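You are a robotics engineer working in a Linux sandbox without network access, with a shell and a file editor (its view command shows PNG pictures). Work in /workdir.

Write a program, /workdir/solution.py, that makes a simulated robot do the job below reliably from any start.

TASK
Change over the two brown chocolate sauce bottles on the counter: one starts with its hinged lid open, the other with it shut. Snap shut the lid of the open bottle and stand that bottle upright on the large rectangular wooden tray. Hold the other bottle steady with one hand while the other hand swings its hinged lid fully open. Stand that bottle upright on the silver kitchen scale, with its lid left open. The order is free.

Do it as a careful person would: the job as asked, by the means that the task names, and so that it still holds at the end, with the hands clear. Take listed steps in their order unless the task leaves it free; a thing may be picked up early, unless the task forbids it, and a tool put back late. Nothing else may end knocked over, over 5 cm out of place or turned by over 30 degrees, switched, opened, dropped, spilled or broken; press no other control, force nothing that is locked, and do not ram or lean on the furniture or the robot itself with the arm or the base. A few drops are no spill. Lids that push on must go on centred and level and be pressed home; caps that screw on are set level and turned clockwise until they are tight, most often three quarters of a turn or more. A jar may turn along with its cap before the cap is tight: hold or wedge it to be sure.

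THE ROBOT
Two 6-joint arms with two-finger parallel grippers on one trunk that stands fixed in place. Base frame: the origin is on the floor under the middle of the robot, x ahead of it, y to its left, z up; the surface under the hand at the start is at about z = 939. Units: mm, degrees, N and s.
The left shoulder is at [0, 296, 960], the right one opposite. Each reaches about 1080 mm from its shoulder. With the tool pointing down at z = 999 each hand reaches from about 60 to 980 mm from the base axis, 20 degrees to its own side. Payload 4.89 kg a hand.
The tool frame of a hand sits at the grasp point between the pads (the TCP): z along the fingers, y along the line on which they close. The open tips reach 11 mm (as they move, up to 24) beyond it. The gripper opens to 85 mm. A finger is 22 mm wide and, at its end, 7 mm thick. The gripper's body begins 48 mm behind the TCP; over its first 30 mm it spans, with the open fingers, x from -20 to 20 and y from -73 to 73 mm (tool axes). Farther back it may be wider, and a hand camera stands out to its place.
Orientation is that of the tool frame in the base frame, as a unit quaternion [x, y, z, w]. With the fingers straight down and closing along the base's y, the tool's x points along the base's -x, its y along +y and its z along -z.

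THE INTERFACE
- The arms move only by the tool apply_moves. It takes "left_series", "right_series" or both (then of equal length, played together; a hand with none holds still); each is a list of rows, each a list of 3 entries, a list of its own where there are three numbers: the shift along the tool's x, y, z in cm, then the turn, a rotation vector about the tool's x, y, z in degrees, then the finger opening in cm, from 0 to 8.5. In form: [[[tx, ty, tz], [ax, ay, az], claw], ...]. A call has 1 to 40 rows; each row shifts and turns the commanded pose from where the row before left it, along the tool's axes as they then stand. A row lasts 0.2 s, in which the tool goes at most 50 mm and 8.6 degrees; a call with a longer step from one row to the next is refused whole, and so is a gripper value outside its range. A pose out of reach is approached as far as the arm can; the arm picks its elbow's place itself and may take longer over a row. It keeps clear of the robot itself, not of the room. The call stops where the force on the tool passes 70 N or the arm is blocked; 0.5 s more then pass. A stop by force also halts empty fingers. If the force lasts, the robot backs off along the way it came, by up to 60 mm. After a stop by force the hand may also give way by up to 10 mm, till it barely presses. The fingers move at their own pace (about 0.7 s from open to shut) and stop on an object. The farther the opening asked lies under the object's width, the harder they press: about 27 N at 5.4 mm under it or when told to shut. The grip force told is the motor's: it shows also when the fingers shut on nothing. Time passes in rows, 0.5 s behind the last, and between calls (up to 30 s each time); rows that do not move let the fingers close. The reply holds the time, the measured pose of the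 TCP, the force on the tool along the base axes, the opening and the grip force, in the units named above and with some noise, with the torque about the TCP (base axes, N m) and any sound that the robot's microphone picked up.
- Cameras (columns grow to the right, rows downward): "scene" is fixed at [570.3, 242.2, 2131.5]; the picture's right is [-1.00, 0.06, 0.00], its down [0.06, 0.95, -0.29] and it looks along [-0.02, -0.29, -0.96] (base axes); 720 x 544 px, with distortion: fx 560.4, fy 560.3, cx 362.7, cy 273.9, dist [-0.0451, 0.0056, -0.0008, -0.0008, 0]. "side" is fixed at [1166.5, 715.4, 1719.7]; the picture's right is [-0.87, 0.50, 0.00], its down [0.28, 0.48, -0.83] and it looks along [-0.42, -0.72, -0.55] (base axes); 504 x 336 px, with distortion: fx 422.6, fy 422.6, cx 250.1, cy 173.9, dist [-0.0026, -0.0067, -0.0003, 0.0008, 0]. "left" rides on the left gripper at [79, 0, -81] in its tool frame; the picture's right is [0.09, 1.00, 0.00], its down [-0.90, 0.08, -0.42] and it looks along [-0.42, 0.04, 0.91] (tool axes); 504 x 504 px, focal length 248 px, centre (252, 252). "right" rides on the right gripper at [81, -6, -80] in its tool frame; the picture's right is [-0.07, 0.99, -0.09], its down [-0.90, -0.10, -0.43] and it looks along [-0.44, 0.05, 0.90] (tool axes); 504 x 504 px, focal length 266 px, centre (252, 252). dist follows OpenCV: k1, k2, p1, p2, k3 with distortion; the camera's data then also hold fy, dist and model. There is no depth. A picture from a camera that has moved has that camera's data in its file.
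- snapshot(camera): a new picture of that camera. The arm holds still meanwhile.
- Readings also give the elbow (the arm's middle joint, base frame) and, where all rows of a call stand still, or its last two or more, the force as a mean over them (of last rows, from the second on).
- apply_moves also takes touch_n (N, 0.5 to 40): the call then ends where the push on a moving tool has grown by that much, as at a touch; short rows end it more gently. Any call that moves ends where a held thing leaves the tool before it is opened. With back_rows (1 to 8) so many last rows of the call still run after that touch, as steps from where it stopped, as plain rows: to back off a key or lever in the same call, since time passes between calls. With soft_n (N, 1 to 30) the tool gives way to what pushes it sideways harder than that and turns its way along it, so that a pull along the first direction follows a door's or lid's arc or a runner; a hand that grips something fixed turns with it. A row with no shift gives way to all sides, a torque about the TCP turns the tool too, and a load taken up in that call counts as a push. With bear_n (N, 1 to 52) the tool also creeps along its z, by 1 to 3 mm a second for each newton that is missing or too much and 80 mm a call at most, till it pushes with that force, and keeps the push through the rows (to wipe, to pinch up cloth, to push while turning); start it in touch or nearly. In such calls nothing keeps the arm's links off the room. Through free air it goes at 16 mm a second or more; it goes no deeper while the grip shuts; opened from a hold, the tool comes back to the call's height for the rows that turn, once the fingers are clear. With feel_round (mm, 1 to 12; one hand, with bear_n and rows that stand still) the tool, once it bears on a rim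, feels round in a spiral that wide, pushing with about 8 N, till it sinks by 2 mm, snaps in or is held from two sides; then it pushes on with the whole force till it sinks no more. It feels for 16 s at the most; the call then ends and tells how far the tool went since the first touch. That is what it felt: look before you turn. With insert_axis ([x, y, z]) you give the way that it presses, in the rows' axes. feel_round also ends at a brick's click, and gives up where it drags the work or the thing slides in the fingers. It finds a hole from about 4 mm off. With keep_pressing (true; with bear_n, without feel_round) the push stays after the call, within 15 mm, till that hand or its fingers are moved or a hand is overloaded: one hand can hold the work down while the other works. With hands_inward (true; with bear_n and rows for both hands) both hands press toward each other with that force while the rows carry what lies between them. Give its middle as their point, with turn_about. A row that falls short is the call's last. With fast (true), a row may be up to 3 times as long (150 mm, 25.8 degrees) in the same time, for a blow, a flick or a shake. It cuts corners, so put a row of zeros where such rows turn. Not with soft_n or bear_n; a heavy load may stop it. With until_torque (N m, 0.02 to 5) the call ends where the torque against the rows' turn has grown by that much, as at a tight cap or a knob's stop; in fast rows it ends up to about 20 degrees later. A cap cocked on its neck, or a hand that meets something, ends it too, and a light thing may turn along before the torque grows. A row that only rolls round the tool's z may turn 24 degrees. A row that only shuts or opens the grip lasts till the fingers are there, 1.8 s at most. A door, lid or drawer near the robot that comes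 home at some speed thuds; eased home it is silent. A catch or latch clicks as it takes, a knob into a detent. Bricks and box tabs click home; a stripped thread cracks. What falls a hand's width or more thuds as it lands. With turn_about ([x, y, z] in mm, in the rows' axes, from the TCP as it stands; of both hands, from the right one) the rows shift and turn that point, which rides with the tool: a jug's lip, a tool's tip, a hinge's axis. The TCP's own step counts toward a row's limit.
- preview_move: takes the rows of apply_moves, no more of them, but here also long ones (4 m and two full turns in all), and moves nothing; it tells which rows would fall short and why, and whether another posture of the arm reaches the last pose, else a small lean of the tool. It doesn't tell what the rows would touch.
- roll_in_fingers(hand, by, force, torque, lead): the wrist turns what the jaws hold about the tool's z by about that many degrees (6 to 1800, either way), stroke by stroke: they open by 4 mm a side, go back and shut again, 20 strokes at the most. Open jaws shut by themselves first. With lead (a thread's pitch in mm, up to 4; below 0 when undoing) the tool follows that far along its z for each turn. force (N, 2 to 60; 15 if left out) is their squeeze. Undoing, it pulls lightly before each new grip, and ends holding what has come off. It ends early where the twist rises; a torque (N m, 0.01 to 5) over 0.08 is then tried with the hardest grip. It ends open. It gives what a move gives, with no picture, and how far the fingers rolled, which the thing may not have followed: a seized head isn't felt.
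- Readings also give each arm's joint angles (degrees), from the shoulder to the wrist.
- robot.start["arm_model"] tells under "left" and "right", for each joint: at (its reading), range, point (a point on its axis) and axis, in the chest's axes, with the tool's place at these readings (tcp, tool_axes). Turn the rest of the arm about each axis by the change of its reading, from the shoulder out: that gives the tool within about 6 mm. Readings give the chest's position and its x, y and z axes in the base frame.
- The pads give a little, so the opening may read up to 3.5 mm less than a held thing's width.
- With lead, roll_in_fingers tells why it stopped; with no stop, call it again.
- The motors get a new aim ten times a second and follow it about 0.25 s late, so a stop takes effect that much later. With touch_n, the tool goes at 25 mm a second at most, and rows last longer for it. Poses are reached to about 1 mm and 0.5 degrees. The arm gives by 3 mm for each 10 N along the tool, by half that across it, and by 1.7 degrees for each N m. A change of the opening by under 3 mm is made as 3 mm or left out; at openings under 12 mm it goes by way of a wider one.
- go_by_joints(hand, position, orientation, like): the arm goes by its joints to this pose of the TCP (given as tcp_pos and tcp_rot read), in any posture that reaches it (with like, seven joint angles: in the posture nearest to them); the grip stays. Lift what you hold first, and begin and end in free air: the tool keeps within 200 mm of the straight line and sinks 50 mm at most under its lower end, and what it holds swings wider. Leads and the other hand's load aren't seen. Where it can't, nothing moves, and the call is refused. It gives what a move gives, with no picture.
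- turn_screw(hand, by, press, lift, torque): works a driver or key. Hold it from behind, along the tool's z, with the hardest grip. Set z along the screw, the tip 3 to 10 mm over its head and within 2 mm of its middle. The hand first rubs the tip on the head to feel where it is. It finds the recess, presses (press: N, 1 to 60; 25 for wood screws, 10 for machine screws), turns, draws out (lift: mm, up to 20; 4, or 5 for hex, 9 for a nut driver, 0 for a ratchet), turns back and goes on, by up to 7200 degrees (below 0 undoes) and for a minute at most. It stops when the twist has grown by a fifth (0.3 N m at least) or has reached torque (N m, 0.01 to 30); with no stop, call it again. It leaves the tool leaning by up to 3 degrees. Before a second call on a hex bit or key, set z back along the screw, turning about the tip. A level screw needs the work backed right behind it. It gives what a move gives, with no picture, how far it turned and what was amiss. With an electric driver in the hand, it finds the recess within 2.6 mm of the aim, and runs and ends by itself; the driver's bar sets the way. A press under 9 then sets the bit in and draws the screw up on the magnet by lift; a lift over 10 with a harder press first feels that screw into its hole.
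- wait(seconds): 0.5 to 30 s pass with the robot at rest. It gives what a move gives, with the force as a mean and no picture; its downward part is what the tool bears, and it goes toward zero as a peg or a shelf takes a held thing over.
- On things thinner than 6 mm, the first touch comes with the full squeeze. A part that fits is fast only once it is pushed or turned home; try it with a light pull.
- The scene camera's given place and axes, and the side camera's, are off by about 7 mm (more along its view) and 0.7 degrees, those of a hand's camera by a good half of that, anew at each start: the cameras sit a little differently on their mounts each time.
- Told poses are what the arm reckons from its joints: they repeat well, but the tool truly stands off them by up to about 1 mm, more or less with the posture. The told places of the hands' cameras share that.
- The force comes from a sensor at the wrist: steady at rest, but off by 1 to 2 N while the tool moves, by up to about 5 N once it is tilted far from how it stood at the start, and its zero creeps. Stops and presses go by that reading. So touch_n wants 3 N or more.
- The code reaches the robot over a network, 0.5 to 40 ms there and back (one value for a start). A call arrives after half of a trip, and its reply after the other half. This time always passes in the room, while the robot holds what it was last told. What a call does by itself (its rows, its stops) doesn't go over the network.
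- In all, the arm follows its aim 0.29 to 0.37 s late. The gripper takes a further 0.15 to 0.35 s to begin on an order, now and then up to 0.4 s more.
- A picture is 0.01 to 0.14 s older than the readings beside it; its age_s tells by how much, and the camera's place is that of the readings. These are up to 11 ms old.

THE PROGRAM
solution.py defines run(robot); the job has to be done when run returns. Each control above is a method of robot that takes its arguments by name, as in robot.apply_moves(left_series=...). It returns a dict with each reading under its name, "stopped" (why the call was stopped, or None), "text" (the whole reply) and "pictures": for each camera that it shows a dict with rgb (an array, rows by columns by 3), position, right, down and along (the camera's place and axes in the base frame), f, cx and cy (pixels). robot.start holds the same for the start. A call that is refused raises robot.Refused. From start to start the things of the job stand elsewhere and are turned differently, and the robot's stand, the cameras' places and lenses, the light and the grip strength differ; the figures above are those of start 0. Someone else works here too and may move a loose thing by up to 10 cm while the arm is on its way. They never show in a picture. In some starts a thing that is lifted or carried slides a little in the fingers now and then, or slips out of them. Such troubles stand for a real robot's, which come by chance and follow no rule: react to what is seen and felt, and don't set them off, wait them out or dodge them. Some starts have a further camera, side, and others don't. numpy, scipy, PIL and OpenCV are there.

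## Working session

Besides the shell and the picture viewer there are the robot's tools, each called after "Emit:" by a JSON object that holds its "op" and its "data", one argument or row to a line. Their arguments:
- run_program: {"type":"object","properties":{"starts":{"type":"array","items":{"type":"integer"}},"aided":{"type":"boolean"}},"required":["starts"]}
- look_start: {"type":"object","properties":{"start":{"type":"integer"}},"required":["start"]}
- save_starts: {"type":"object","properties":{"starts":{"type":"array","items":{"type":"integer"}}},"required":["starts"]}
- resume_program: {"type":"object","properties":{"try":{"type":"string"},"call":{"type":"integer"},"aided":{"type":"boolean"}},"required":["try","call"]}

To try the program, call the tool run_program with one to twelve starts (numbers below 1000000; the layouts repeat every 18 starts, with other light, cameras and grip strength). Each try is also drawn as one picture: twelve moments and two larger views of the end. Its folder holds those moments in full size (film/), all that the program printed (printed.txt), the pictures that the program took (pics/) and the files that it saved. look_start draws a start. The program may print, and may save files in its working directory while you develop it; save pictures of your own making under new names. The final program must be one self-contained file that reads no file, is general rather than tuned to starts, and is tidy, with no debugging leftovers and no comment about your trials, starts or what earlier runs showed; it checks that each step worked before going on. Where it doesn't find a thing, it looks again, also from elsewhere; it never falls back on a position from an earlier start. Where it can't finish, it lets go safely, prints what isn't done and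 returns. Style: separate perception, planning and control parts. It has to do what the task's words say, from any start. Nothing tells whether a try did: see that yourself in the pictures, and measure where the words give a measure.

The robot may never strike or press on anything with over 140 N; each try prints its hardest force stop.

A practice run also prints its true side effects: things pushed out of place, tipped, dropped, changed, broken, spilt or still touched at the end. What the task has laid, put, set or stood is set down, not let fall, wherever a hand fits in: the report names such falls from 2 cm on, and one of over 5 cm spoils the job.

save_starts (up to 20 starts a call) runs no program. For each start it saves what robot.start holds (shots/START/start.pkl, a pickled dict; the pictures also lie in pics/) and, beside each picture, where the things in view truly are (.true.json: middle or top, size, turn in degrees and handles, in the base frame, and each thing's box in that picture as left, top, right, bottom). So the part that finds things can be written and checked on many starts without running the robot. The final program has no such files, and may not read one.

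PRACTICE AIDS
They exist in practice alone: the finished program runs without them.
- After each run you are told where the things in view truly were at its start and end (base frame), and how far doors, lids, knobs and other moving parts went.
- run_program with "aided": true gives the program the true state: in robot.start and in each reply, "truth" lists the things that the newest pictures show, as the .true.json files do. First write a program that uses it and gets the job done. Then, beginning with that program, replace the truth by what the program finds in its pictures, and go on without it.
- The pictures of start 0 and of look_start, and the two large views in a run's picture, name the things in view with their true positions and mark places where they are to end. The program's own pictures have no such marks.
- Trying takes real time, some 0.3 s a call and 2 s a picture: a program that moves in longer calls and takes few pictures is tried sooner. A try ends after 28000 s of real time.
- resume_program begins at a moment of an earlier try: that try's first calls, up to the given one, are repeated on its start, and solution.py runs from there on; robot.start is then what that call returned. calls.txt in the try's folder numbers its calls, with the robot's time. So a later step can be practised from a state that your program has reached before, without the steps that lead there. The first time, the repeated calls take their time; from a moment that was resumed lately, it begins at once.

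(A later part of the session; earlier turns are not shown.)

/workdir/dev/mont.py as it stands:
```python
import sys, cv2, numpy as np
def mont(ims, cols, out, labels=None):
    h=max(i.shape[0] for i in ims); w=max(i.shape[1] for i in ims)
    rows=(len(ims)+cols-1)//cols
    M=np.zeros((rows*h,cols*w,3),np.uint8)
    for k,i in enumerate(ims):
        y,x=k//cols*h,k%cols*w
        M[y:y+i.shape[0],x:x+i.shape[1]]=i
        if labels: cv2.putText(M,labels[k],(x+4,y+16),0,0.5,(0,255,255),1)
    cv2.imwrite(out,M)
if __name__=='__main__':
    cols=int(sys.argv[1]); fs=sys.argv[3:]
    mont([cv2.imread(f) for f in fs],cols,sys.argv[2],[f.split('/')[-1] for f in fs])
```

```bash
cd /workdir && cat src/a_geometry.py src/b_scene.py
```

```text
"""Change over two sauce bottles: shut one and stand it on the tray, open the other and stand it on the scale.

Each bottle is first turned by its cap to a pose that suits both arms. One hand then holds its body while the
other works the lid with shut fingertips, and the holding hand carries it to its goal.
Units are mm, degrees and N; places are in the robot's base frame.
"""
from collections import namedtuple
from contextlib import contextmanager
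from copy import copy
from dataclasses import dataclass, replace

import cv2
import numpy as np
from scipy import ndimage
from scipy.spatial.transform import Rotation

# ======================================================================================================
# Geometry and the shapes of the things
# ======================================================================================================

HANDS = ("left", "right")
OTHER = {"left": "right", "right": "left"}
SIDE = {"left": 1.0, "right": -1.0}
UP = np.array([0.0, 0.0, 1.0])

ROUGH_COUNTER_Z = 939.0
TRAY_SIZE, TRAY_FLOOR, TRAY_SIDE, TRAY_RIM, TRAY_WALL = (460.0, 310.0), 12.0, 45.0, 62.0, 12.0
SCALE_SIZE, SCALE_TOP, PAN_OFFSET = (220.0, 170.0), 18.0, 18.0

# A bottle's frame has its origin under its foot, x from the hinge to the tab and z along its neck.
BODY_DEPTH, BODY_WIDTH = 46.0, 72.0
CAP_RADIUS, CAP_BOTTOM, CAP_TOP = 17.75, 153.5, 166.3
HINGE = np.array([-18.7, 0.0, 167.5])
LID_TOP, TAB_END, TAB_WIDTH, TAB_LEVELS = 175.3, 22.0, 13.0, (169.0, 171.0)
LID_OPEN = 150.0
LABEL_LEVELS, LABEL_WIDTH = (18.0, 78.0), 57.0
BODY_SECTIONS = (  # height, half depth, half width, squareness
    (0.0, 19.0, 32.0, 3.0), (6.0, 23.0, 36.0, 3.0), (100.0, 23.0, 36.0, 3.0), (112.0, 21.5, 32.5, 2.8),
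    (128.0, 18.0, 24.5, 2.4), (153.5, 15.5, 15.5, 2.0))


def wrap(angle):
    return (angle + 180.0) % 360.0 - 180.0


def heading(azimuth):
    """The level unit vector at an azimuth (or at each of many)."""
    a = np.radians(azimuth)
    return np.stack([np.cos(a), np.sin(a), np.zeros_like(a)], axis=-1)


def azimuth_of(vector):
    vector = np.asarray(vector)
    return np.degrees(np.arctan2(vector[..., 1], vector[..., 0]))


def level_distance(a, b):
    return np.linalg.norm((np.asarray(a) - b)[..., :2], axis=-1)


def turn(axis, angle):
    """The matrix of a turn about the x (0), y (1) or z (2) axis."""
    c, s = np.cos(np.radians(angle)), np.sin(np.radians(angle))
    i, j = (axis + 1) % 3, (axis + 2) % 3
    matrix = np.eye(3)
    matrix[i, i], matrix[i, j], matrix[j, i], matrix[j, j] = c, -s, s, c
    return matrix


def tool_axes(azimuth, pitch=90.0):
    """Fingers pointing along an azimuth and `pitch` below the level, closing level, the camera under them."""
    return turn(2, azimuth) @ turn(1, 90.0 + pitch)


@dataclass(frozen=True, eq=False)
class Bottle:
    foot: np.ndarray
    axes: np.ndarray
    lid: float = 0.0
    size: float = 1.0

    @property
    def front(self):
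        """The azimuth from the hinge to the tab of the shut lid."""
        return float(azimuth_of(self.axes[:, 0]))

    @property
    def upright(self):
        return self.axes[2, 2] > np.cos(np.radians(15.0))

    def at(self, height):
        return self.foot + self.axes[:, 2] * height * self.size

    def place(self, points, on_lid=False):
        """Base-frame places of points given in the frame of the shut bottle."""
        swung = (points - HINGE) @ turn(1, -self.lid).T + HINGE
        return self.foot + self.size * np.where(np.asarray(on_lid)[..., None], swung, points) @ self.axes.T


@dataclass(frozen=True, eq=False)
class Rectangle:
    centre: np.ndarray
    yaw: float
    size: tuple

    def depth_of(self, points):
        """How far points lie inside the outline (negative outside)."""
        local = np.abs((points - self.centre) @ turn(2, self.yaw))
        return np.minimum(self.size[0] / 2 - local[..., 0], self.size[1] / 2 - local[..., 1])


class Grid:
    """A level grid over a part of the counter; rows go along x, columns along y."""

    def __init__(self, low, high, cell):
        self.low, self.cell = np.array(low[:2], float), cell
        x, y = np.meshgrid(np.arange(low[0], high[0], cell), np.arange(low[1], high[1], cell), indexing="ij")
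        self.points = np.stack([x, y, np.zeros_like(x)], axis=-1)
        self.shape = x.shape

    @classmethod
    def around(cls, centre, reach, cell):
        return cls(centre - reach, centre + reach, cell)

    def read(self, values, points):
        index = np.rint((points[..., :2] - self.low) / self.cell).astype(int)
        return values[np.clip(index[..., 0], 0, self.shape[0] - 1), np.clip(index[..., 1], 0, self.shape[1] - 1)]

    def distance_to(self, mask):
        return ndimage.distance_transform_edt(~mask) * self.cell if mask.any() else np.full(self.shape, 1e4)


ROOM = Grid((250.0, -850.0), (1450.0, 850.0), 3.0)


# ======================================================================================================
# Perception: pictures, the tray, the scale and the free counter
# ======================================================================================================

def ramp(value, low, high):
    return np.clip((value - low) / (high - low), 0.0, 1.0)


def disc(radius):
    width = 2 * int(round(radius)) + 1
    return cv2.getStructuringElement(cv2.MORPH_ELLIPSE, (width, width))


def opened(mask, radius):
    return cv2.morphologyEx(mask.astype(np.uint8), cv2.MORPH_OPEN, disc(radius)) > 0


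def largest_part(mask):
    labels, count = ndimage.label(mask)
    return labels == 1 + np.argmax(np.bincount(labels.ravel())[1:]) if count else mask


class Picture:
    """A picture with its camera. Colours are kept as logarithms, relative to the counter's colour.

    `mount` corrects the camera's told place (mm) and axes (degrees), both in the camera's own axes.
    `hidden` holds spheres (x, y, z, radius) that stand for the parts of the robot.
    `counter_colours` collects the counter's colour in each picture of this camera; their median is used.
    """

    def __init__(self, data, counter_z, mount, hidden, counter_colours):
        self.position = np.array(data["position"], float)
        self.axes = np.column_stack([data["right"], data["down"], data["along"]])
        self.focal = np.array([data["f"], data.get("fy", data["f"])], float)
        self.centre = np.array([data["cx"], data["cy"]], float) - 0.5
        self.distortion = data.get("dist")
        self.mount = mount
        rgb = cv2.GaussianBlur(np.asarray(data["rgb"], np.float32), (0, 0), 0.8)
        self.shape = rgb.shape[:2]
        self.seen = self._unhidden(hidden)
        self.colour = np.log(rgb + 8.0)
        counter_colours.append(self._counter_colour(counter_z))
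        self.colour -= np.median(counter_colours, axis=0)
        self.light = self.colour[..., 1].copy()
        self.red = self.colour[..., 0] - self.light
        self.yellow = self.light - self.colour[..., 2]

    def project(self, points, mount=None):
        mount = self.mount if mount is None else mount
        local = (points - self.position) @ self.axes - mount[:3]
        a, b, c = np.radians(mount[3:])
        local = local @ np.array([[1.0, -c, b], [c, 1.0, -a], [-b, a, 1.0]])
        flat = np.clip(local[..., :2] / np.maximum(local[..., 2:], 1.0), -3.0, 3.0)
        if self.distortion is not None:
            k1, k2, p1, p2, k3 = self.distortion
            x, y = flat[..., 0], flat[..., 1]
            r2 = np.minimum(x * x + y * y, 1.3)
            gain = 1 + r2 * (k1 + r2 * (k2 + r2 * k3))
            flat = np.stack([x * gain + 2 * p1 * x * y + p2 * (r2 + 2 * x * x),
                             y * gain + 2 * p2 * x * y + p1 * (r2 + 2 * y * y)], axis=-1)
        return flat * self.focal + self.centre

    @staticmethod
    def at_pixels(layer, pixels):
        """A layer's values at a two-dimensional array of pixels; zero outside the picture."""
        pixels = pixels.astype(np.float32)
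        return cv2.remap(np.asarray(layer, np.float32), pixels[..., 0], pixels[..., 1], cv2.INTER_LINEAR)

    def plan(self, layer, grid, z):
        """A layer as it lies on the level plane at height z."""
        return self.at_pixels(layer, self.project(grid.points + UP * z))

    def _unhidden(self, spheres):
        seen = np.ones(self.shape, np.uint8)
        ring = heading(np.arange(0.0, 360.0, 30.0))[:, :2]
        for *centre, radius in spheres:
            ray = np.array(centre) - self.position
            if ray @ self.axes[:, 2] > radius:
                across = np.linalg.svd(ray[None])[2][1:]
                cv2.fillConvexPoly(seen, np.int32(self.project(centre + radius * ring @ across)), 0)
        return seen.astype(np.float32)

    def _counter_colour(self, counter_z):
        """The commonest colour of the bright surface ahead of the robot."""
        grid = Grid((460.0, -550.0), (900.0, 550.0), 8.0)
        samples = self.plan(self.colour, grid, counter_z)[self.plan(self.seen, grid, counter_z) > 0.99]
        if len(samples) < 100:
            samples = self.colour[::8, ::8].reshape(-1, 3)
        red = samples[:, 0] - samples[:, 1]
        samples = samples[red < np.percentile(red, 20) + 0.1]
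        samples = samples[samples[:, 1] >= np.percentile(samples[:, 1], 30)]
        return np.median(samples, axis=0)


def best_rectangle(layer, seen, grid, size, likely, contrast):
    """The rectangle of about this size whose four sides best follow edges of a plan view, and its score (0 to 1)."""
    layer = cv2.GaussianBlur(layer, (0, 0), 0.7).reshape(*grid.shape, -1)
    along_x, along_y = np.gradient(layer, grid.cell, axis=(0, 1))
    seen = cv2.erode(np.uint8(seen), disc(3)) > 0

    def edges_across(azimuth):
        c, s, _ = heading(azimuth)
        across = np.linalg.norm(along_x * c + along_y * s, axis=2)
        aslant = np.linalg.norm(along_y * c - along_x * s, axis=2)
        strength = np.maximum(across - 2.0 * aslant, 0.0)
        return np.where(seen, strength / (strength + contrast), 0.25).astype(np.float32)

    def score(yaw, gain, slack):
        product = np.ones(grid.shape, np.float32)
        for azimuth, span, length in ((yaw, size[0], size[1]), (yaw + 90.0, size[1], size[0])):
            reach = int(0.42 * length / grid.cell)
            line = np.zeros((2 * reach + 1,) * 2, np.uint8)
            ends = np.int32(16 * (reach + np.outer([-1, 1], reach * heading(azimuth + 90.0)[1::-1])))
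            cv2.line(line, tuple(map(int, ends[0])), tuple(map(int, ends[1])), 255, 1, cv2.LINE_AA, 4)
            sides = cv2.filter2D(cv2.dilate(edges_across(azimuth), disc(slack)), -1, np.float32(line / line.sum()))
            for row, column in np.outer([-1, 1], heading(azimuth)[:2] * gain * span / 2 / grid.cell):
                shift = np.float32([[1, 0, column], [0, 1, row]])
                product *= np.maximum(cv2.warpAffine(sides, shift, grid.shape[::-1]), 0.0)
        product = cv2.GaussianBlur(product, (0, 0), 1.0) * likely
        best = np.unravel_index(np.argmax(product), grid.shape)
        return product[best] ** 0.25, Rectangle(grid.points[best], yaw, (size[0] * gain, size[1] * gain))

    def best_of(options):
        return max((score(*option) for option in options), key=lambda found: found[0])

    rough = best_of((yaw, 1.0, 2) for yaw in np.arange(0.0, 180.0, 4.0))[1]
    rough = best_of((rough.yaw + change, 1.0, 1) for change in np.arange(-3.0, 3.1))[1]
    quality, found = best_of((rough.yaw, gain, 1) for gain in (0.94, 0.96, 0.98, 1.0, 1.02, 1.04, 1.06))
    return found, quality


def search_area(before, reach):
    """A grid round the place where a thing was last seen, and how likely the thing is at each of its points now."""
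    grid = Grid.around(before.centre, reach, ROOM.cell)
    distance = level_distance(grid.points, before.centre)
    return grid, 0.4 * (distance < 140.0) + 0.6 * np.exp(-0.5 * (distance / 12.0) ** 2)


def find_tray(picture, counter_z, before):
    z = counter_z + TRAY_SIDE
    grid, likely = search_area(before, 420.0) if before else (ROOM, None)
    warmth = picture.plan(picture.red + 0.5 * picture.yellow, grid, z)
    seen = picture.plan(picture.seen, grid, z) > 0.99
    if not before:
        likely = opened((cv2.GaussianBlur(warmth, (0, 0), 2.0) > 0.13) & seen, 70.0 / grid.cell)
    tray, quality = best_rectangle(warmth, seen, grid, TRAY_SIZE, likely, 0.01)
    inside = (tray.depth_of(grid.points) > 30.0) & seen
    return tray if quality > 0.3 and np.sum(warmth[inside] > 0.1) > 0.8 * inside.sum() else None


def find_scale(picture, counter_z, tray, before):
    """The scale, its yaw pointing from the display to the pan."""
    z = counter_z + SCALE_TOP
    grid, likely = search_area(before, 291.0) if before else (ROOM, None)
    colour = picture.plan(np.dstack([picture.light, 2.0 * picture.red, 2.0 * picture.yellow]), grid, z)
    seen = picture.plan(picture.seen, grid, z) > 0.99
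    light = np.ascontiguousarray(colour[..., 0])
    if not before:
        black = ndimage.uniform_filter(np.float32((light < -1.2) & seen), int(150.0 / grid.cell))
        likely = seen & (black < 0.08) & (grid.points[..., 0] > 450.0) & (level_distance(grid.points, 0.0) < 1150.0)
    likely = likely * (tray.depth_of(grid.points) < -60.0)
    scale, quality = best_rectangle(colour, seen, grid, SCALE_SIZE, likely, 0.015)
    if quality < 0.35:
        return None
    if before:
        backward = abs(wrap(scale.yaw - before.yaw)) > 90.0
    else:
        marks = cv2.morphologyEx(light, cv2.MORPH_BLACKHAT, disc(14.0 / grid.cell)) * seen
        lengthwise = (grid.points - scale.centre) @ heading(scale.yaw)
        face = scale.depth_of(grid.points) > 12.0
        backward = marks[face & (lengthwise > 60.0)].mean() > marks[face & (lengthwise < -60.0)].mean()
    return replace(scale, yaw=wrap(scale.yaw + 180.0 * backward))


def find_counter(picture, counter_z):
    """The counter top: what lies behind the farthest long straight edge across the space close to the robot."""
    offsets, across = np.arange(280.0, 600.0, 3.0), np.arange(-550.0, 551.0, 5.0)
    slants = np.arange(-15.0, 15.1, 0.5)
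    strength = np.zeros((len(slants), len(offsets)))
    for row, slant in zip(strength, slants):
        pixels = picture.project(offsets[:, None, None] * heading(slant) + across[:, None] * heading(slant + 90.0)
                                 + UP * counter_z)
        seen = ndimage.minimum_filter(picture.at_pixels(picture.seen, pixels), 7) > 0.99
        rise = ndimage.gaussian_filter(picture.at_pixels(picture.light, pixels), (1.0, 2.0), order=(1, 0))
        for i in np.flatnonzero(seen.sum(axis=1) > 90):
            row[i] = np.percentile(rise[i, seen[i]], 30)
    best = strength.max(axis=0)
    peaks = np.flatnonzero((best == ndimage.maximum_filter(best, 9)) & (best > 0.012))
    if not len(peaks):
        return None
    slant = slants[np.argmax(strength[:, peaks[-1]])]
    return Rectangle(heading(slant) * (offsets[peaks[-1]] + 400.0), slant, (800.0, 1700.0))


def find_clutter(picture, counter_z):
    """A mask over the room's grid of all that doesn't look like bare counter."""
    red, yellow, light, seen = (cv2.GaussianBlur(picture.plan(layer, ROOM, counter_z), (0, 0), 1.0)
                                for layer in (picture.red, picture.yellow, picture.light, picture.seen))
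    slope = np.hypot(*np.gradient(light, ROOM.cell))
    plain = (np.abs(red) < 0.08) & (np.abs(yellow) < 0.14) & (light > -0.6) & (slope < 0.012)
    shiny = (ndimage.minimum_filter(light, 5) > -0.2) & (red < 0.08)
    return opened(~plain & ~shiny & (seen > 0.99), 4)
```

```bash
cd /workdir && cat src/c_bottle.py src/c_eyes.py
```

```text
# ======================================================================================================
# Perception: the bottles, by fitting their outline to pictures
# ======================================================================================================

def section(height, half_depth, half_width, squareness=2.0):
    c, s, _ = heading(np.arange(0.0, 360.0, 11.25)).T
    radius = (np.abs(c) ** squareness + np.abs(s) ** squareness) ** (-1.0 / squareness)
    return np.column_stack([half_depth * radius * c, half_width * radius * s, np.full_like(c, height)])


def bottle_model():
    """The corners of the bottle's convex parts, which of them ride on the lid, and each part's share of them.

    The parts are the tab, the lid, the belly, two stages of the shoulder and the cap.
    """
    body = [section(*row) for row in BODY_SECTIONS]
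    cap = [section(height, CAP_RADIUS, CAP_RADIUS) for height in (CAP_BOTTOM, CAP_TOP)]
    lid = [cap[1], section(LID_TOP - 1.2, CAP_RADIUS, CAP_RADIUS), section(LID_TOP, CAP_RADIUS - 1.2, CAP_RADIUS - 1.2)]
    tab = [[x, y * TAB_WIDTH / 2, z] for x in (CAP_RADIUS - 2.0, TAB_END) for y in (-1, 1) for z in TAB_LEVELS]
    parts = [np.vstack(part) for part in (tab, lid, body[:3], body[2:5], body[4:], cap)]
    ends = np.cumsum([0] + [len(part) for part in parts])
    return np.vstack(parts), np.arange(ends[-1]) < ends[2], [slice(a, b) for a, b in zip(ends, ends[1:])]


CORNERS, ON_LID, PARTS = bottle_model()


class BottleView:
    """A picture with the layers that tell the bottles' dark red plastic from the counter, tray and robot."""

    def __init__(self, picture, tray, counter_z):
        self.picture, self.seen = picture, picture.seen.copy()
        r, g, b = np.moveaxis(np.exp(picture.colour), 2, 0)
        self.tone = r - 2.5 * g + 0.5 * b
        red, yellow = (cv2.GaussianBlur(layer, (0, 0), 1.0) for layer in (picture.red, picture.yellow))
        self.likeness = ramp(red, 0.04, 0.13) * ramp(-picture.light, 0.1, 0.35)
        box = [(x * (tray.size[0] / 2 + 15.0), y * (tray.size[1] / 2 + 15.0), counter_z + z)
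               for x in (-1, 1) for y in (-1, 1) for z in (0.0, TRAY_RIM)]
        over_tray = np.zeros(picture.shape, np.uint8)
        corners = picture.project(tray.centre + np.array(box) @ turn(2, tray.yaw).T)
        cv2.fillConvexPoly(over_tray, cv2.convexHull(np.int32(corners)), 1)
        wood = (over_tray > 0) & (red > 0.1) & (picture.light > -1.1) & (picture.seen > 0)
        if wood.sum() > 3000:
            hue = red - yellow
            unlike = np.median(picture.light[wood]) - picture.light + 4.0 * np.maximum(hue - np.median(hue[wood]), 0.0)
            self.likeness *= np.where(over_tray, ramp(unlike, 0.4, 0.75), 1.0)

    def leave_out(self, bottle):
        """Take no more notice of the pixels that this other bottle covers."""
        self.seen *= 1 - cv2.dilate(silhouette(self.picture, bottle), disc(2))


def outlines(picture, bottle):
    """The pixels of all the model's corners and, for each part, the indices of those on its outline."""
    pixels = picture.project(bottle.place(CORNERS, ON_LID)).astype(np.float32)
    return pixels, [part.start + cv2.convexHull(pixels[part], returnPoints=False)[:, 0] for part in PARTS]


def silhouette(picture, bottle, part_count=len(PARTS)):
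    pixels, hulls = outlines(picture, bottle)
    mask = np.zeros(picture.shape, np.uint8)
    for hull in hulls[:part_count]:
        cv2.fillConvexPoly(mask, np.int32(np.rint(pixels[hull])), 1)
    return mask


def agreement(views, bottle):
    """How much the pixels that the bottle would cover speak for it, and how many they are.

    Pixels of another colour count less against the lid and the belly, which gleam or carry labels.
    """
    total = area = 0.0
    for view in views:
        pixels, hulls = outlines(view.picture, bottle)
        left, top = np.clip(pixels.min(axis=0), 0, view.picture.shape[::-1]).astype(int)
        right, bottom = np.clip(pixels.max(axis=0) + 2, 0, view.picture.shape[::-1]).astype(int)
        if right > left and bottom > top:
            against = np.zeros((bottom - top, right - left), np.float32)
            for hull, weight in zip(hulls, (0.4, 0.4, 0.4, 1.0, 1.0, 0.7)):
                cv2.fillConvexPoly(against, np.int32(8 * (pixels[hull] - (left, top))), weight, cv2.LINE_8, 3)
            seen, likeness = view.seen[top:bottom, left:right] * (against > 0), view.likeness[top:bottom, left:right]
            total += np.sum(seen * (likeness - against * (1.0 - likeness)))
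            area += seen.sum()
    return total, area


def nudged(bottle, change):
    """The bottle shifted by change[:3], turned about its middle by change[3:6], with its lid and size changed."""
    spin = turn(0, change[3]) @ turn(1, change[4]) @ turn(2, change[5])
    middle = bottle.at(80.0)
    return Bottle(middle + spin @ (bottle.foot - middle) + change[:3], spin @ bottle.axes,
                  bottle.lid + change[6], bottle.size + change[7])


def climb(views, bottle, steps=(8.0, 4.0, 2.0)):
    """Improve a bottle's level place, turn and lid angle by trial steps; gives its votes and the bottle."""
    best = agreement(views, bottle)[0]
    for step in steps:
        changes = [sign * step * gain * np.eye(8)[index]
                   for index, gain in ((0, 1.0), (1, 1.0), (5, 1.5), (6, 2.0)) for sign in (-1, 1)]
        for _ in range(6):
            before = best
            for change in changes:
                trial = nudged(bottle, change)
                votes = agreement(views, trial)[0] if 0.0 <= trial.lid <= LID_OPEN else -np.inf
                if votes > best:
                    best, bottle = votes, trial
            if best == before:
                break
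    return best, bottle


def standing_places(views, feet):
    """For each of a grid of places, how much (-1 to 1) it looks as if a bottle stood there."""
    feet_in_rows = feet.reshape(feet.shape[0], -1, 1, 3)

    def likeness_at(offsets):
        total = weight = 0.0
        for view in views:
            pixels = view.picture.project(feet_in_rows + offsets).reshape(feet.shape[0], -1, 2)
            total = total + view.picture.at_pixels(view.likeness * view.seen, pixels)
            weight = weight + view.picture.at_pixels(view.seen, pixels)
        total, weight = (layer.reshape(*feet.shape[:2], -1).sum(axis=2) for layer in (total, weight))
        return total / np.maximum(weight, 0.6 * len(offsets))

    inside = np.vstack([section(height, 10.0, 10.0)[::8] for height in (10.0, 50.0, 90.0, 115.0, 140.0, 165.0)])
    return likeness_at(inside) - 0.8 * likeness_at(section(125.0, 62.0, 62.0)[::2])


def find_standing(views, feet, size):
    """The upright bottle that best explains the pictures, at or near one of a grid of places."""
    votes = standing_places(views, feet)
    foot = feet[np.unravel_index(np.argmax(cv2.GaussianBlur(votes, (0, 0), 1.0)), votes.shape)]
    trials = [Bottle(foot, turn(2, front), lid, size) for front in np.arange(0.0, 360.0, 20.0)
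              for lid in (10.0, 75.0, 140.0)]
    trials.sort(key=lambda bottle: -agreement(views, bottle)[0])
    trials = trials[:3] + [nudged(trials[0], 180.0 * np.eye(8)[5])]
    return max((climb(views, trial) for trial in trials), key=lambda found: found[0])[1]


def look_alikes(views, bottle):
    """The same body either way round, each with the best low lid and the best raised one."""
    for trial in (bottle, replace(bottle, axes=bottle.axes @ turn(2, 180.0))):
        for lids in (np.arange(0.0, 46.0, 9.0), np.arange(60.0, LID_OPEN + 1.0, 10.0)):
            yield max((replace(trial, lid=lid) for lid in lids), key=lambda option: agreement(views, option)[0])


def label_votes(view, bottle):
    """How much (-1 to 1) the view shows the white label on the hinge's side and none on the other side."""
    _, half_depth, half_width, squareness = BODY_SECTIONS[1]
    rings = np.stack([section(height, half_depth, half_width, squareness)
                      for height in np.linspace(LABEL_LEVELS[0] + 6.0, LABEL_LEVELS[1] - 6.0, 9)])
    points = rings[:, np.abs(rings[0, :, 1]) < LABEL_WIDTH / 2 - 5.0]
    normals = np.sign(points) * np.abs(points / [half_depth, half_width, np.inf]) ** (squareness - 1.0)
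    normals = (normals / [half_depth, half_width, 1.0]) @ bottle.axes.T
    picture, places = view.picture, bottle.place(points)
    rays, pixels = picture.position - places, picture.project(places)
    facing = np.sum(rays * normals, axis=2) / np.linalg.norm(rays, axis=2) / np.linalg.norm(normals, axis=2)
    covered = silhouette(picture, bottle) * view.seen > 0
    if not covered.any():
        return 0.0
    white = ramp(picture.at_pixels(picture.light, pixels) - np.percentile(picture.light[covered], 25), 0.85, 1.25)
    weights = ramp(facing, 0.18, 0.4) * picture.at_pixels(view.seen * (1 - silhouette(picture, bottle, 2)), pixels)
    return 2.0 * np.mean(weights * np.sign(points[..., 0]) * (1.0 - 2.0 * white))


def edge_matches(view, bottle, reach):
    """Points on the model's outline, their outward normals in the picture, and the edges found along these."""
    pixels, hulls = outlines(view.picture, bottle)
    first, second, shares = [], [], []
    for hull in hulls:
        ring = np.append(hull, hull[0])
        run = np.append(0.0, np.cumsum(np.linalg.norm(np.diff(pixels[ring], axis=0), axis=1)))
        stations = np.interp(np.arange(0.7, run[-1], 2.5), run, np.arange(len(ring)))
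        index = np.minimum(stations.astype(int), len(hull) - 1)
        first, second, shares = first + [ring[index]], second + [ring[index + 1]], shares + [stations - index]
    first, second, shares = np.concatenate(first), np.concatenate(second), np.concatenate(shares)[:, None]
    along = pixels[second] - pixels[first]
    spots = pixels[first] + shares * along
    normals = along[:, ::-1] * [1, -1] / np.maximum(np.linalg.norm(along, axis=1, keepdims=True), 1e-6)
    points = CORNERS[first] + shares * (CORNERS[second] - CORNERS[first])
    usable = ~((points[:, 0] < 0) & (np.abs(points[:, 1]) < LABEL_WIDTH / 2 + 6.0)
               & (points[:, 2] > LABEL_LEVELS[0] - 6.0) & (points[:, 2] < LABEL_LEVELS[1] + 6.0))
    for hull in hulls:
        sides = np.roll(pixels[hull], -1, axis=0) - pixels[hull]
        beside = (spots + 1.5 * normals)[:, None] - pixels[hull]
        usable &= (sides[:, 0] * beside[..., 1] - sides[:, 1] * beside[..., 0]).min(axis=1) < 0
    steps = np.arange(-reach - 1.0, reach + 1.01, 0.5)
    lines = spots[:, None] + steps[:, None] * normals[:, None]
    usable &= view.picture.at_pixels(view.seen, lines).min(axis=1) > 0.99
    tone = view.picture.at_pixels(view.tone, lines)
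    fall = np.maximum(tone[:, :-4] - tone[:, 4:], 0.0)
    steps = steps[2:-2]
    peak = steps[np.argmax(fall * np.exp(-0.5 * (steps / reach) ** 2), axis=1)]
    around = fall ** 3 * (np.abs(steps - peak[:, None]) <= 1.5) + 1e-12
    offsets = around @ steps / around.sum(axis=1)
    weights = ramp(fall.max(axis=1), 0.04, 0.15)
    return [array[usable] for array in
            (points, ON_LID[first], normals, spots + offsets[:, None] * normals, weights)]


def edge_support(view, bottle):
    """How many points of the bottle's outline lie on edges in the view, and how many are in sight."""
    points, on_lid, normals, edges, weights = edge_matches(view, bottle, 2.5)
    misses = np.sum(normals * (view.picture.project(bottle.place(points, on_lid)) - edges), axis=1)
    return np.sum((np.abs(misses) < 1.6) & (weights > 0.2)), len(points)


def refine(views, bottle, spread, mount_spread=np.zeros(6), reaches=(8.0, 6.0, 4.0, 3.0, 2.5, 2.5)):
    """Fit the outline to the edges in pictures of one camera; gives the bottle and the camera's mount.

    `spread` and `mount_spread` tell how far each of the values (see `nudged` and `Picture`) may be off.
    """
    spreads, first_mount = np.append(spread, mount_spread), views[0].picture.mount
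    free = np.diag(spreads)[spreads > 0]
    values = np.zeros(len(free))

    def unpack(values):
        change = values @ free
        return nudged(bottle, change[:8]), first_mount + change[8:]

    def misses(values, matches):
        trial, mount = unpack(values)
        return np.concatenate([np.sum(normals * (view.picture.project(trial.place(points, on_lid), mount) - edges), 1)
                               for view, (points, on_lid, normals, edges, _) in zip(views, matches)])

    for reach in reaches:
        trial, mount = unpack(values)
        remount(views, mount)
        matches = [edge_matches(view, trial, reach) for view in views]
        weights = np.concatenate([match[4] for match in matches])
        for _ in range(3):
            miss = misses(values, matches)
            slopes = np.column_stack([(misses(values + 1e-3 * unit, matches) - miss) / 1e-3 for unit in np.eye(len(free))])
            weighted = slopes.T * weights / (1.0 + (miss / (0.4 * reach)) ** 2) / 2.0 ** 2
            values = values - np.linalg.solve(weighted @ slopes + np.eye(len(free)), weighted @ miss + values)
    remount(views, first_mount)
    trial, mount = unpack(values)
    return replace(trial, lid=float(np.clip(trial.lid, 0.0, LID_OPEN))), mount


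def remount(views, mount):
    for view in views:
        view.picture.mount = mount


def fit_score(views, bottle):
    """How well edges and labels speak for a bottle; minus infinity unless every view bears it out."""
    hits, counts = np.array([edge_support(view, bottle) for view in views]).T
    votes, area = agreement(views, bottle)
    if hits.sum() < max(0.45 * counts.sum(), 25.0) or np.any(hits < 0.3 * counts - 5.0) or votes < 0.1 * area:
        return -np.inf
    return np.sum(2.0 * hits - counts) + 50.0 * sum(label_votes(view, bottle) for view in views)


@dataclass
class Scene:
    counter_z: float = ROUGH_COUNTER_Z
    counter: Rectangle = None
    tray: Rectangle = None
    scale: Rectangle = None
    clutter: np.ndarray = None

    @property
    def pan(self):
        return self.scale.centre + heading(self.scale.yaw) * PAN_OFFSET + UP * (self.counter_z + SCALE_TOP)

    @property
    def controls(self):
        """The strip of the scale that holds its display and buttons."""
        return Rectangle(self.scale.centre - heading(self.scale.yaw) * 85.0, self.scale.yaw, (50.0, SCALE_SIZE[1]))

    def is_on(self, goal, feet):
        """Whether bottles with these feet would stand wholly on the "tray" or the "scale"."""
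        if goal == "scale":
            return level_distance(feet, self.pan) < 30.0
        return self.tray.depth_of(feet) > TRAY_WALL + BODY_WIDTH / 2

    def grounded(self, points):
        """The points, each moved to the height of the surface there."""
        rise = TRAY_FLOOR * (self.tray.depth_of(points) > 0) + SCALE_TOP * (self.scale.depth_of(points) > 0)
        return points * [1, 1, 0] + UP * np.asarray(self.counter_z + rise)[..., None]


def pair_up(known, spotted):
    """For each of the two known bottles the spotted one that it most likely is, or None."""
    def distances(order):
        return [level_distance(seen.foot, bottle.foot) if seen else np.inf for bottle, seen in zip(known, order)]

    spotted = (spotted + [None, None])[:2]
    order = min((spotted, spotted[::-1]), key=lambda order: np.sqrt(np.minimum(distances(order), 200.0)).sum())
    return [seen if distance < 200.0 else None for seen, distance in zip(order, distances(order))]


class Eyes:
    """Takes pictures and keeps what they told about the scene and about the cameras' own mounts."""

    HAND_MOUNT_SPREAD = np.array([4.0, 4.0, 7.0, 0.4, 0.4, 0.4])

    def __init__(self, robot, robot_spheres):
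        self.robot, self.robot_spheres = robot, robot_spheres
        self.fixed_cameras = [camera for camera in ("scene", "side") if camera in robot.start["pictures"]]
        self.scene, self.mounts = Scene(), {}
        self.counter_colours = {camera: [] for camera in (*self.fixed_cameras, *HANDS)}

    def picture(self, camera):
        hidden = [self.robot_spheres(hand)[:9] if hand == camera else self.robot_spheres(hand) + [0, 0, 0, 8.0]
                  for hand in HANDS]
        data = self.robot.snapshot(camera=camera)["pictures"][camera]
        return Picture(data, self.scene.counter_z, self.mounts.get(camera, np.zeros(6)), np.vstack(hidden),
                       self.counter_colours[camera])

    def view(self, picture, others=()):
        view = BottleView(picture, self.scene.tray, self.scene.counter_z)
        for other in others:
            view.leave_out(other)
        return view

    def read_scene(self, picture, bottles=()):
        """Take over what an overview shows of the counter, tray and scale; tells whether all are known now."""
        scene, z, picture = self.scene, self.scene.counter_z, copy(picture)
        for bottle in bottles:
            picture.seen = picture.seen * (1 - cv2.dilate(silhouette(picture, bottle), disc(5)))
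        scene.counter = scene.counter or find_counter(picture, z)
        scene.tray = find_tray(picture, z, scene.tray) or scene.tray
        scene.scale = scene.tray and find_scale(picture, z, scene.tray, scene.scale) or scene.scale
        return bool(scene.counter and scene.scale)

    def spot_bottles(self, picture, size=1.0):
        """The one or two things in an overview that look most like standing bottles."""
        scene, view, bottles = self.scene, self.view(picture), []
        feet = scene.grounded(Grid((380.0, -520.0), (1150.0, 560.0), 7.0).points)
        for _ in range(4):
            bottle = find_standing([view], feet, size)
            votes, area = agreement([view], bottle)
            score = votes / max(area, 100.0) + standing_places([view], bottle.foot[None, None])[0, 0]
            if score > 0.5 and scene.counter.depth_of(bottle.foot) > -20.0:
                aside = 0.0 if scene.scale.depth_of(bottle.foot) > 0.0 else (bottle.foot[1] / 500.0) ** 4
                bottles.append((score - aside, bottle))
            view.leave_out(bottle)
        return [bottle for _, bottle in sorted(bottles, key=lambda found: -found[0])][:2]

    def read_clutter(self, picture, bottles):
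        scene, z = self.scene, self.scene.counter_z
        known = (scene.tray.depth_of(ROOM.points) > 0) | (scene.scale.depth_of(ROOM.points) > 0)
        for bottle in bottles:
            known |= picture.plan(silhouette(picture, bottle), ROOM, z) > 0
        strange = find_clutter(picture, z) & (scene.counter.depth_of(ROOM.points) > 35.0)
        scene.clutter = opened(strange & (ROOM.distance_to(known) > 35.0), 5)

    def study(self, hand, views, rough):
        """Find a bottle, and with it how the hand's camera really sits, from views that differ in turn and tilt."""
        if len(views) < 2:
            return None
        feet = self.scene.grounded(Grid.around(rough.foot, 60.0, 5.0).points)
        found, first_mount = [], views[0].picture.mount
        for trial in look_alikes(views, find_standing(views, feet, rough.size)):
            bottle, mount = refine(views, trial, [20, 20, 10, 0, 0, 20, 20, 0.02], self.HAND_MOUNT_SPREAD,
                                   (12.0, 12.0, 8.0, 8.0, 6.0, 4.0, 3.0, 2.5, 2.5))
            remount(views, mount)
            found.append((fit_score(views, bottle), bottle, mount))
            remount(views, first_mount)
        score, bottle, mount = max(found, key=lambda option: option[0])
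        if score < 0.0:
            return None
        self.mounts[hand] = mount
        return bottle

    def align(self, pictures, bottles):
        """Correct the counter's height and the scene camera's place by bottles whose true places are known."""
        errors = [bottle.at(120.0) - spotted.at(120.0) for picture in pictures for spotted in self.spot_bottles(picture)
                  for bottle in bottles if level_distance(bottle.foot, spotted.foot) < 45.0]
        if errors:
            self.mounts["scene"] = np.append(np.median(errors, axis=0) @ pictures[0].axes, np.zeros(3))
        self.scene.counter_z += np.mean([(bottle.foot - self.scene.grounded(bottle.foot))[2] for bottle in bottles])

    def find_near(self, views, expected):
        """The upright bottle at or near the place where it's expected, if the views show one clearly."""
        if not views:
            return None
        feet = self.scene.grounded(Grid.around(expected.foot, 130.0, 5.0).points)
        found = []
        for trial in (expected, *look_alikes(views, find_standing(views, feet, expected.size))):
            bottle, _ = refine(views, trial, [10, 10, 1.5, 0, 0, 15, 15, 0])
            found.append((fit_score(views, bottle), bottle))
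        score, bottle = max(found, key=lambda option: option[0])
        return bottle if np.isfinite(score) else None

    @staticmethod
    def confirms(view, bottle):
        """Whether a view from close by shows the bottle standing as expected."""
        seen, _ = refine([view], bottle, [4, 4, 1, 0, 0, 4, 4, 0])
        return (level_distance(seen.foot, bottle.foot) < 7.0 and abs(wrap(seen.front - bottle.front)) < 10.0
                and np.isfinite(fit_score([view], seen)))
```

```bash
cd /workdir && cat dev/lib.py && ls dev runs | head -120 && cat dev/show.py dev/sec.sh
```

```text
import pickle,sys,time,glob,os,json
sys.path.insert(0,'/workdir/dev')
from mont import mont
exec(''.join(open(f).read() for f in sorted(glob.glob('/workdir/src/[a-f]*.py'))))
np.set_printoptions(precision=1,suppress=True,linewidth=200)
def pose_of(r,h):
    A=Rotation.from_quat(r[h+'_tcp_rot']).as_matrix()
    az=float(azimuth_of(A[:,1]))-90; p=np.degrees(np.arctan2(-A[2,2],A[:,2]@heading(az)))
    return Pose(np.array(r[h+'_tcp_pos']),az,p)
def draw(rgb,view,b,mount=None,size=400,layer=False,margin=25):
    p=view.picture; old=p.mount
    if mount is not None: p.mount=mount
    px,hulls=outlines(p,b); p.mount=old
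    c=(px.min(0)+px.max(0))/2; r=(px.max(0)-px.min(0)).max()/2+margin; k=size/2/r
    M=np.float32([[k,0,size/2-k*c[0]],[0,k,size/2-k*c[1]]])
    src=(255*(rgb[...,::-1]/255.)**0.6).astype(np.uint8)
    if layer: src=np.uint8(255*np.dstack([view.likeness]*3))
    src[view.seen<0.5,0]=160
    im=cv2.warpAffine(src,M,(size,size),flags=cv2.INTER_CUBIC)
    for h in hulls: cv2.polylines(im,[np.int32(16*(px[h]*k+M[:,2]))],True,(0,255,0),1,cv2.LINE_AA,4)
    return im
class Run:
    def __init__(s,name):
        s.dir='/workdir/runs/%03d_start%s'%(int(name.split('_')[0]),name.split('_')[1]) if name[0].isdigit() else name; s.name=s.dir.split('/')[-1].replace('start','').lstrip('0')
        d=pickle.load(open(s.dir+'/shots.pkl','rb')); s.start,s.shots=d['start'],d['shots']
        s.files=sorted([f for f in glob.glob(s.dir+'/pics/*.png') if '/000_' not in f[-16:]],key=lambda f:int(os.path.basename(f).split('_')[0]))[-len(s.shots):]
        s.models={h:ArmModel(h,s.start) for h in HANDS}
    def rgb(s,k): return cv2.imread(s.files[k])[...,::-1].copy()
    def eyes(s,k):
        sh=s.shots[k]
        class R: pass
        r=R(); r.start=dict(pictures={'scene':0,'side':0}); r.snapshot=lambda camera: dict(pictures={camera:dict(sh['pic'],rgb=s.rgb(k))})
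        e=Eyes(r,lambda h: s.models[h].spheres(pose_of(sh['read'],h),sh['read'][h+'_grip_width']))
        e.mounts=dict(sh['mounts']); e.scene.counter_z=sh['z']
        e.scene.tray=sh['tray'] and Rectangle(**sh['tray']); e.scene.scale=sh['scale'] and Rectangle(**sh['scale'])
        e.scene.counter=sh.get('counter') and Rectangle(**sh['counter'])
        if not hasattr(s,'cc'):
            s.cc={}
            for j,x in enumerate(s.shots):
                if len(s.cc.setdefault(x['cam'],[]))<5: s.cc[x['cam']]+=(lambda q:(q.picture(x['cam']),q.counter_colours[x['cam']][-1:])[1])(s.eyes(j))
        e.counter_colours.update({c:list(v) for c,v in s.cc.items()})
        return e
    def picture(s,k): return s.eyes(k).picture(s.shots[k]['cam'])
    def true(s,k):
        T=s.shots[k]['truth'] or []; out=[]
        for b in T:
            if b['name']=='chocolate sauce bottle':
                l=[t for t in T if 'flip lid' in t['name'] and np.linalg.norm(np.subtract(t['pivot'],b['centre']))<92]
                out.append(Bottle(np.array(b['centre'])-UP*83.2,turn(2,b['yaw']-90),l[0]['now'] if l else 0.))
        return out
dev:
base.py
build.sh
carries.py
e1.py
e2.py
e3.py
e4.py
ed.py
feat.py
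lib.py
mont.py
moves.py
rect.py
sec.sh
show.py
tclut.py
tconf.py
tfit0.py
tflip.py
tik.py
tlab.py
tloc.py
trace.py
tri.py
tscene.py
tspot.py
tspot2.py
twood.py
x1.py
x2.py
x3.py

runs:
002_start1
003_start7
004_start7
005_start7
007_start7
008_start7
009_start0
009_start1
009_start2
009_start3
009_start4
009_start5
009_start6
009_start8
009_start9
010_start0
010_start2
010_start3
010_start5
011_start1
012_start0
012_start10
012_start12
012_start14
012_start2
012_start3
012_start9
013_start11
013_start12
013_start13
013_start15
013_start16
013_start17
013_start20
013_start23
013_start26
014_start13
exec(open('/workdir/dev/lib.py').read())
ims=[];lab=[]
for a in sys.argv[2:]:
    n,ks=a.split(':'); r=Run(n)
    for k in map(int,ks.split(',')):
        im=r.rgb(k)[...,::-1]; im=(255*(im/255.)**0.7).astype(np.uint8)
        ims.append(cv2.resize(im,None,fx=420/im.shape[0],fy=420/im.shape[0],interpolation=cv2.INTER_AREA)); lab.append(f'{n}:{k} {r.shots[k]["cam"]} {r.shots[k]["step"]}')
mont(ims,int(sys.argv[1]),'/workdir/v/a.png',lab)
#!/bin/bash
# sec.sh SECTION RUNGLOB : print the sections of that name
for d in /workdir/runs/$2; do awk -v n=$(basename $d) -v s="^== ($1)" '$0~s{p=1;print n,$0; next} /^==/{p=0} p{print}' $d/log.txt | sed 's/stopped in row//; s/ hand)//' | cut -c1-${3:-170}; done
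```

```bash
cd /workdir && grep -n -E "#(6[6-9]|7[0-9]|8[0-6]) |==" runs/013_start13/log.txt | sed -n '/#66 /,/#86 /p' | cut -c1-200; cat runs/014_start13/printed.txt | cut -c1-220
```

```text
128:   #66 snap18 scene [([927, -152, 1037], 18, 0, -0.0), ([529, -41, 1028], -9, 0, 24.0)]
132:== locate shut
133:   #67 t158.5 r [865.4, -136.9, 1207.4] F[-0.9, -1.3, 2.1] w84.7 g0.0 
134:   #68 snap19 right [([927, -152, 1037], 18, 0, -0.0), ([529, -41, 1028], -9, 0, 24.0)]
135:   #69 t161.0 r [893.2, -178.5, 1206.4] F[-1.4, 0, 1.2] w85.1 g0.0 
136:   #70 snap20 right [([927, -152, 1037], 18, 0, -0.0), ([529, -41, 1028], -9, 0, 24.0)]
137:   #71 t162.6 r [888, -202, 1206.3] F[-1.5, -0.3, 0.8] w85.1 g0.1 
138:   #72 snap21 right [([927, -152, 1037], 18, 0, -0.0), ([529, -41, 1028], -9, 0, 24.0)]
139:   #73 t166.8 l [329.8, 330.1, 1274.4] F[0.6, -0.6, -0.6] w0.0 g30.0 
140:   #73 t166.8 r [329.8, -329.8, 1273.3] F[0.2, -0.3, 0.1] w85.1 g0.0 
142:== advance open
145:== holding left open
146:   #74 t172.2 l [528.8, -42.6, 1171.8] F[0.2, 0, -0.1] w65.6 g0.1 
147:   #75 snap22 left [([927, -152, 1037], 18, 0, -0.0), ([529, -41, 1028], -9, 0, 24.0)]
148:   #76 t175.2 l [528.8, -41.4, 1115] F[0.9, 0.1, 0.2] w65.6 g0.2 
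149:   #77 t177.0 l [528.8, -41.5, 1115] F[1.4, -0.1, 2.7] w37.2 g38.0 
150:== carry
152:   #78 t178.0 l [528.8, -41.5, 1122.1] F[0.7, 0.5, -4.3] w37.2 g37.5 
154:   #79 t180.5 l [570.2, -44.1, 1124.7] F[0.3, 0.2, -4.1] w37.2 g37.7 
156:== stand_down left open
157:   #80 t181.9 l [570.4, -44.6, 1119.5] F[1, -0.2, -2.9] w37.2 g37.9 stopped in row 4 (left hand): TOUCH
159:   #81 t183.5 l [570.4, -44.6, 1118.4] F[0.6, -0.1, -2.8] w66.4 g0.1 
161:   #82 t184.9 l [570.3, -44.6, 1174.2] F[0.8, -0.1, -0.6] w66.9 g0.1 
163:== holding left open
164:   #83 t188.9 l [522, 3.3, 1084.9] F[-0.5, 3.2, -0.2] w85.1 g0.0 
165:   #84 snap23 left [([927, -152, 1037], 18, 0, -0.0), ([596, -73, 1028], -54, 0, 23.4)]
167:== look_over
168:   #85 t192.4 l [328.7, 328.8, 1276.1] F[0.5, -0.5, -0.1] w85.1 g0.1 
169:   #85 t192.4 r [330.3, -329.4, 1274.2] F[-0.1, 0.2, 0.6] w85.1 g0.1 
170:   #86 snap24 scene [([927, -152, 1037], 18, 0, -0.0), ([596, -73, 1028], -54, 0, 23.4)]
start 181.9 [ 1.  -0.2 -2.9] [0.0, 0.11, 0.0] 37.2 [([570.0, -45.0, 1029.0], 0, 8.6)]
open 183.8 [ 0.4  0.1 -2.5] [0.07, 0.1, 0.01] 66.4 [([586.0, -61.0, 1031.0], 7, 8.6)]
wait 185.0 [ 0.6  0.3 -2.9] [0.04, 0.14, 0.0] 66.4 [([586.0, -61.0, 1031.0], 7, 8.6)]
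wait 186.2 [ 0.8  0.  -2.9] [0.07, 0.17, 0.0] 66.4 [([586.0, -61.0, 1031.0], 7, 8.6)]
up 187.4 [ 0.4 -0.1 -3.9] [0.1, 0.13, 0.01] 66.4 [([591.0, -67.0, 1034.0], 13, 8.6)]
up 188.7 [ 0.8 -0.2 -4.3] [0.1, 0.19, 0.0] 66.4 [([593.0, -68.0, 1037.0], 14, 8.6)]
up 189.9 [ 0.7  0.1 -4.5] [0.07, 0.16, 0.02] 66.4 [([593.0, -68.0, 1041.0], 15, 8.6)]
up 191.1 [ 0.8 -0.1 -4.6] [0.09, 0.18, 0.0] 66.4 [([592.0, -68.0, 1045.0], 14, 8.6)]
```

```bash
cd /workdir && ls runs/014_start13 runs/014_start13/pics; grep -n "MOVED" runs/009_start9/log.txt | head; head -c 1500 runs/013_start13/calls.txt | head -20
```

```text
runs/014_start13:
calls.txt
film
film.png
log.txt
pics
printed.txt
shots.pkl
solution.py

runs/014_start13/pics:
105_left.json
105_left.png
107_left.json
107_left.png
109_left.json
109_left.png
112_left.json
112_left.png
114_left.json
114_left.png
116_left.json
116_left.png
118_left.json
118_left.png
1 2.1 s apply_moves
2 2.1 s snapshot
3 12.0 s apply_moves
4 12.0 s snapshot
5 14.6 s apply_moves
6 14.6 s snapshot
7 17.3 s apply_moves
8 17.3 s snapshot
9 20.3 s apply_moves
10 23.4 s apply_moves
11 23.4 s snapshot
12 26.1 s apply_moves
13 26.1 s snapshot
14 28.7 s apply_moves
15 28.7 s snapshot
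16 32.0 s apply_moves
17 32.7 s snapshot
18 35.2 s apply_moves
19 35.2 s snapshot
20 43.0 s apply_moves
```

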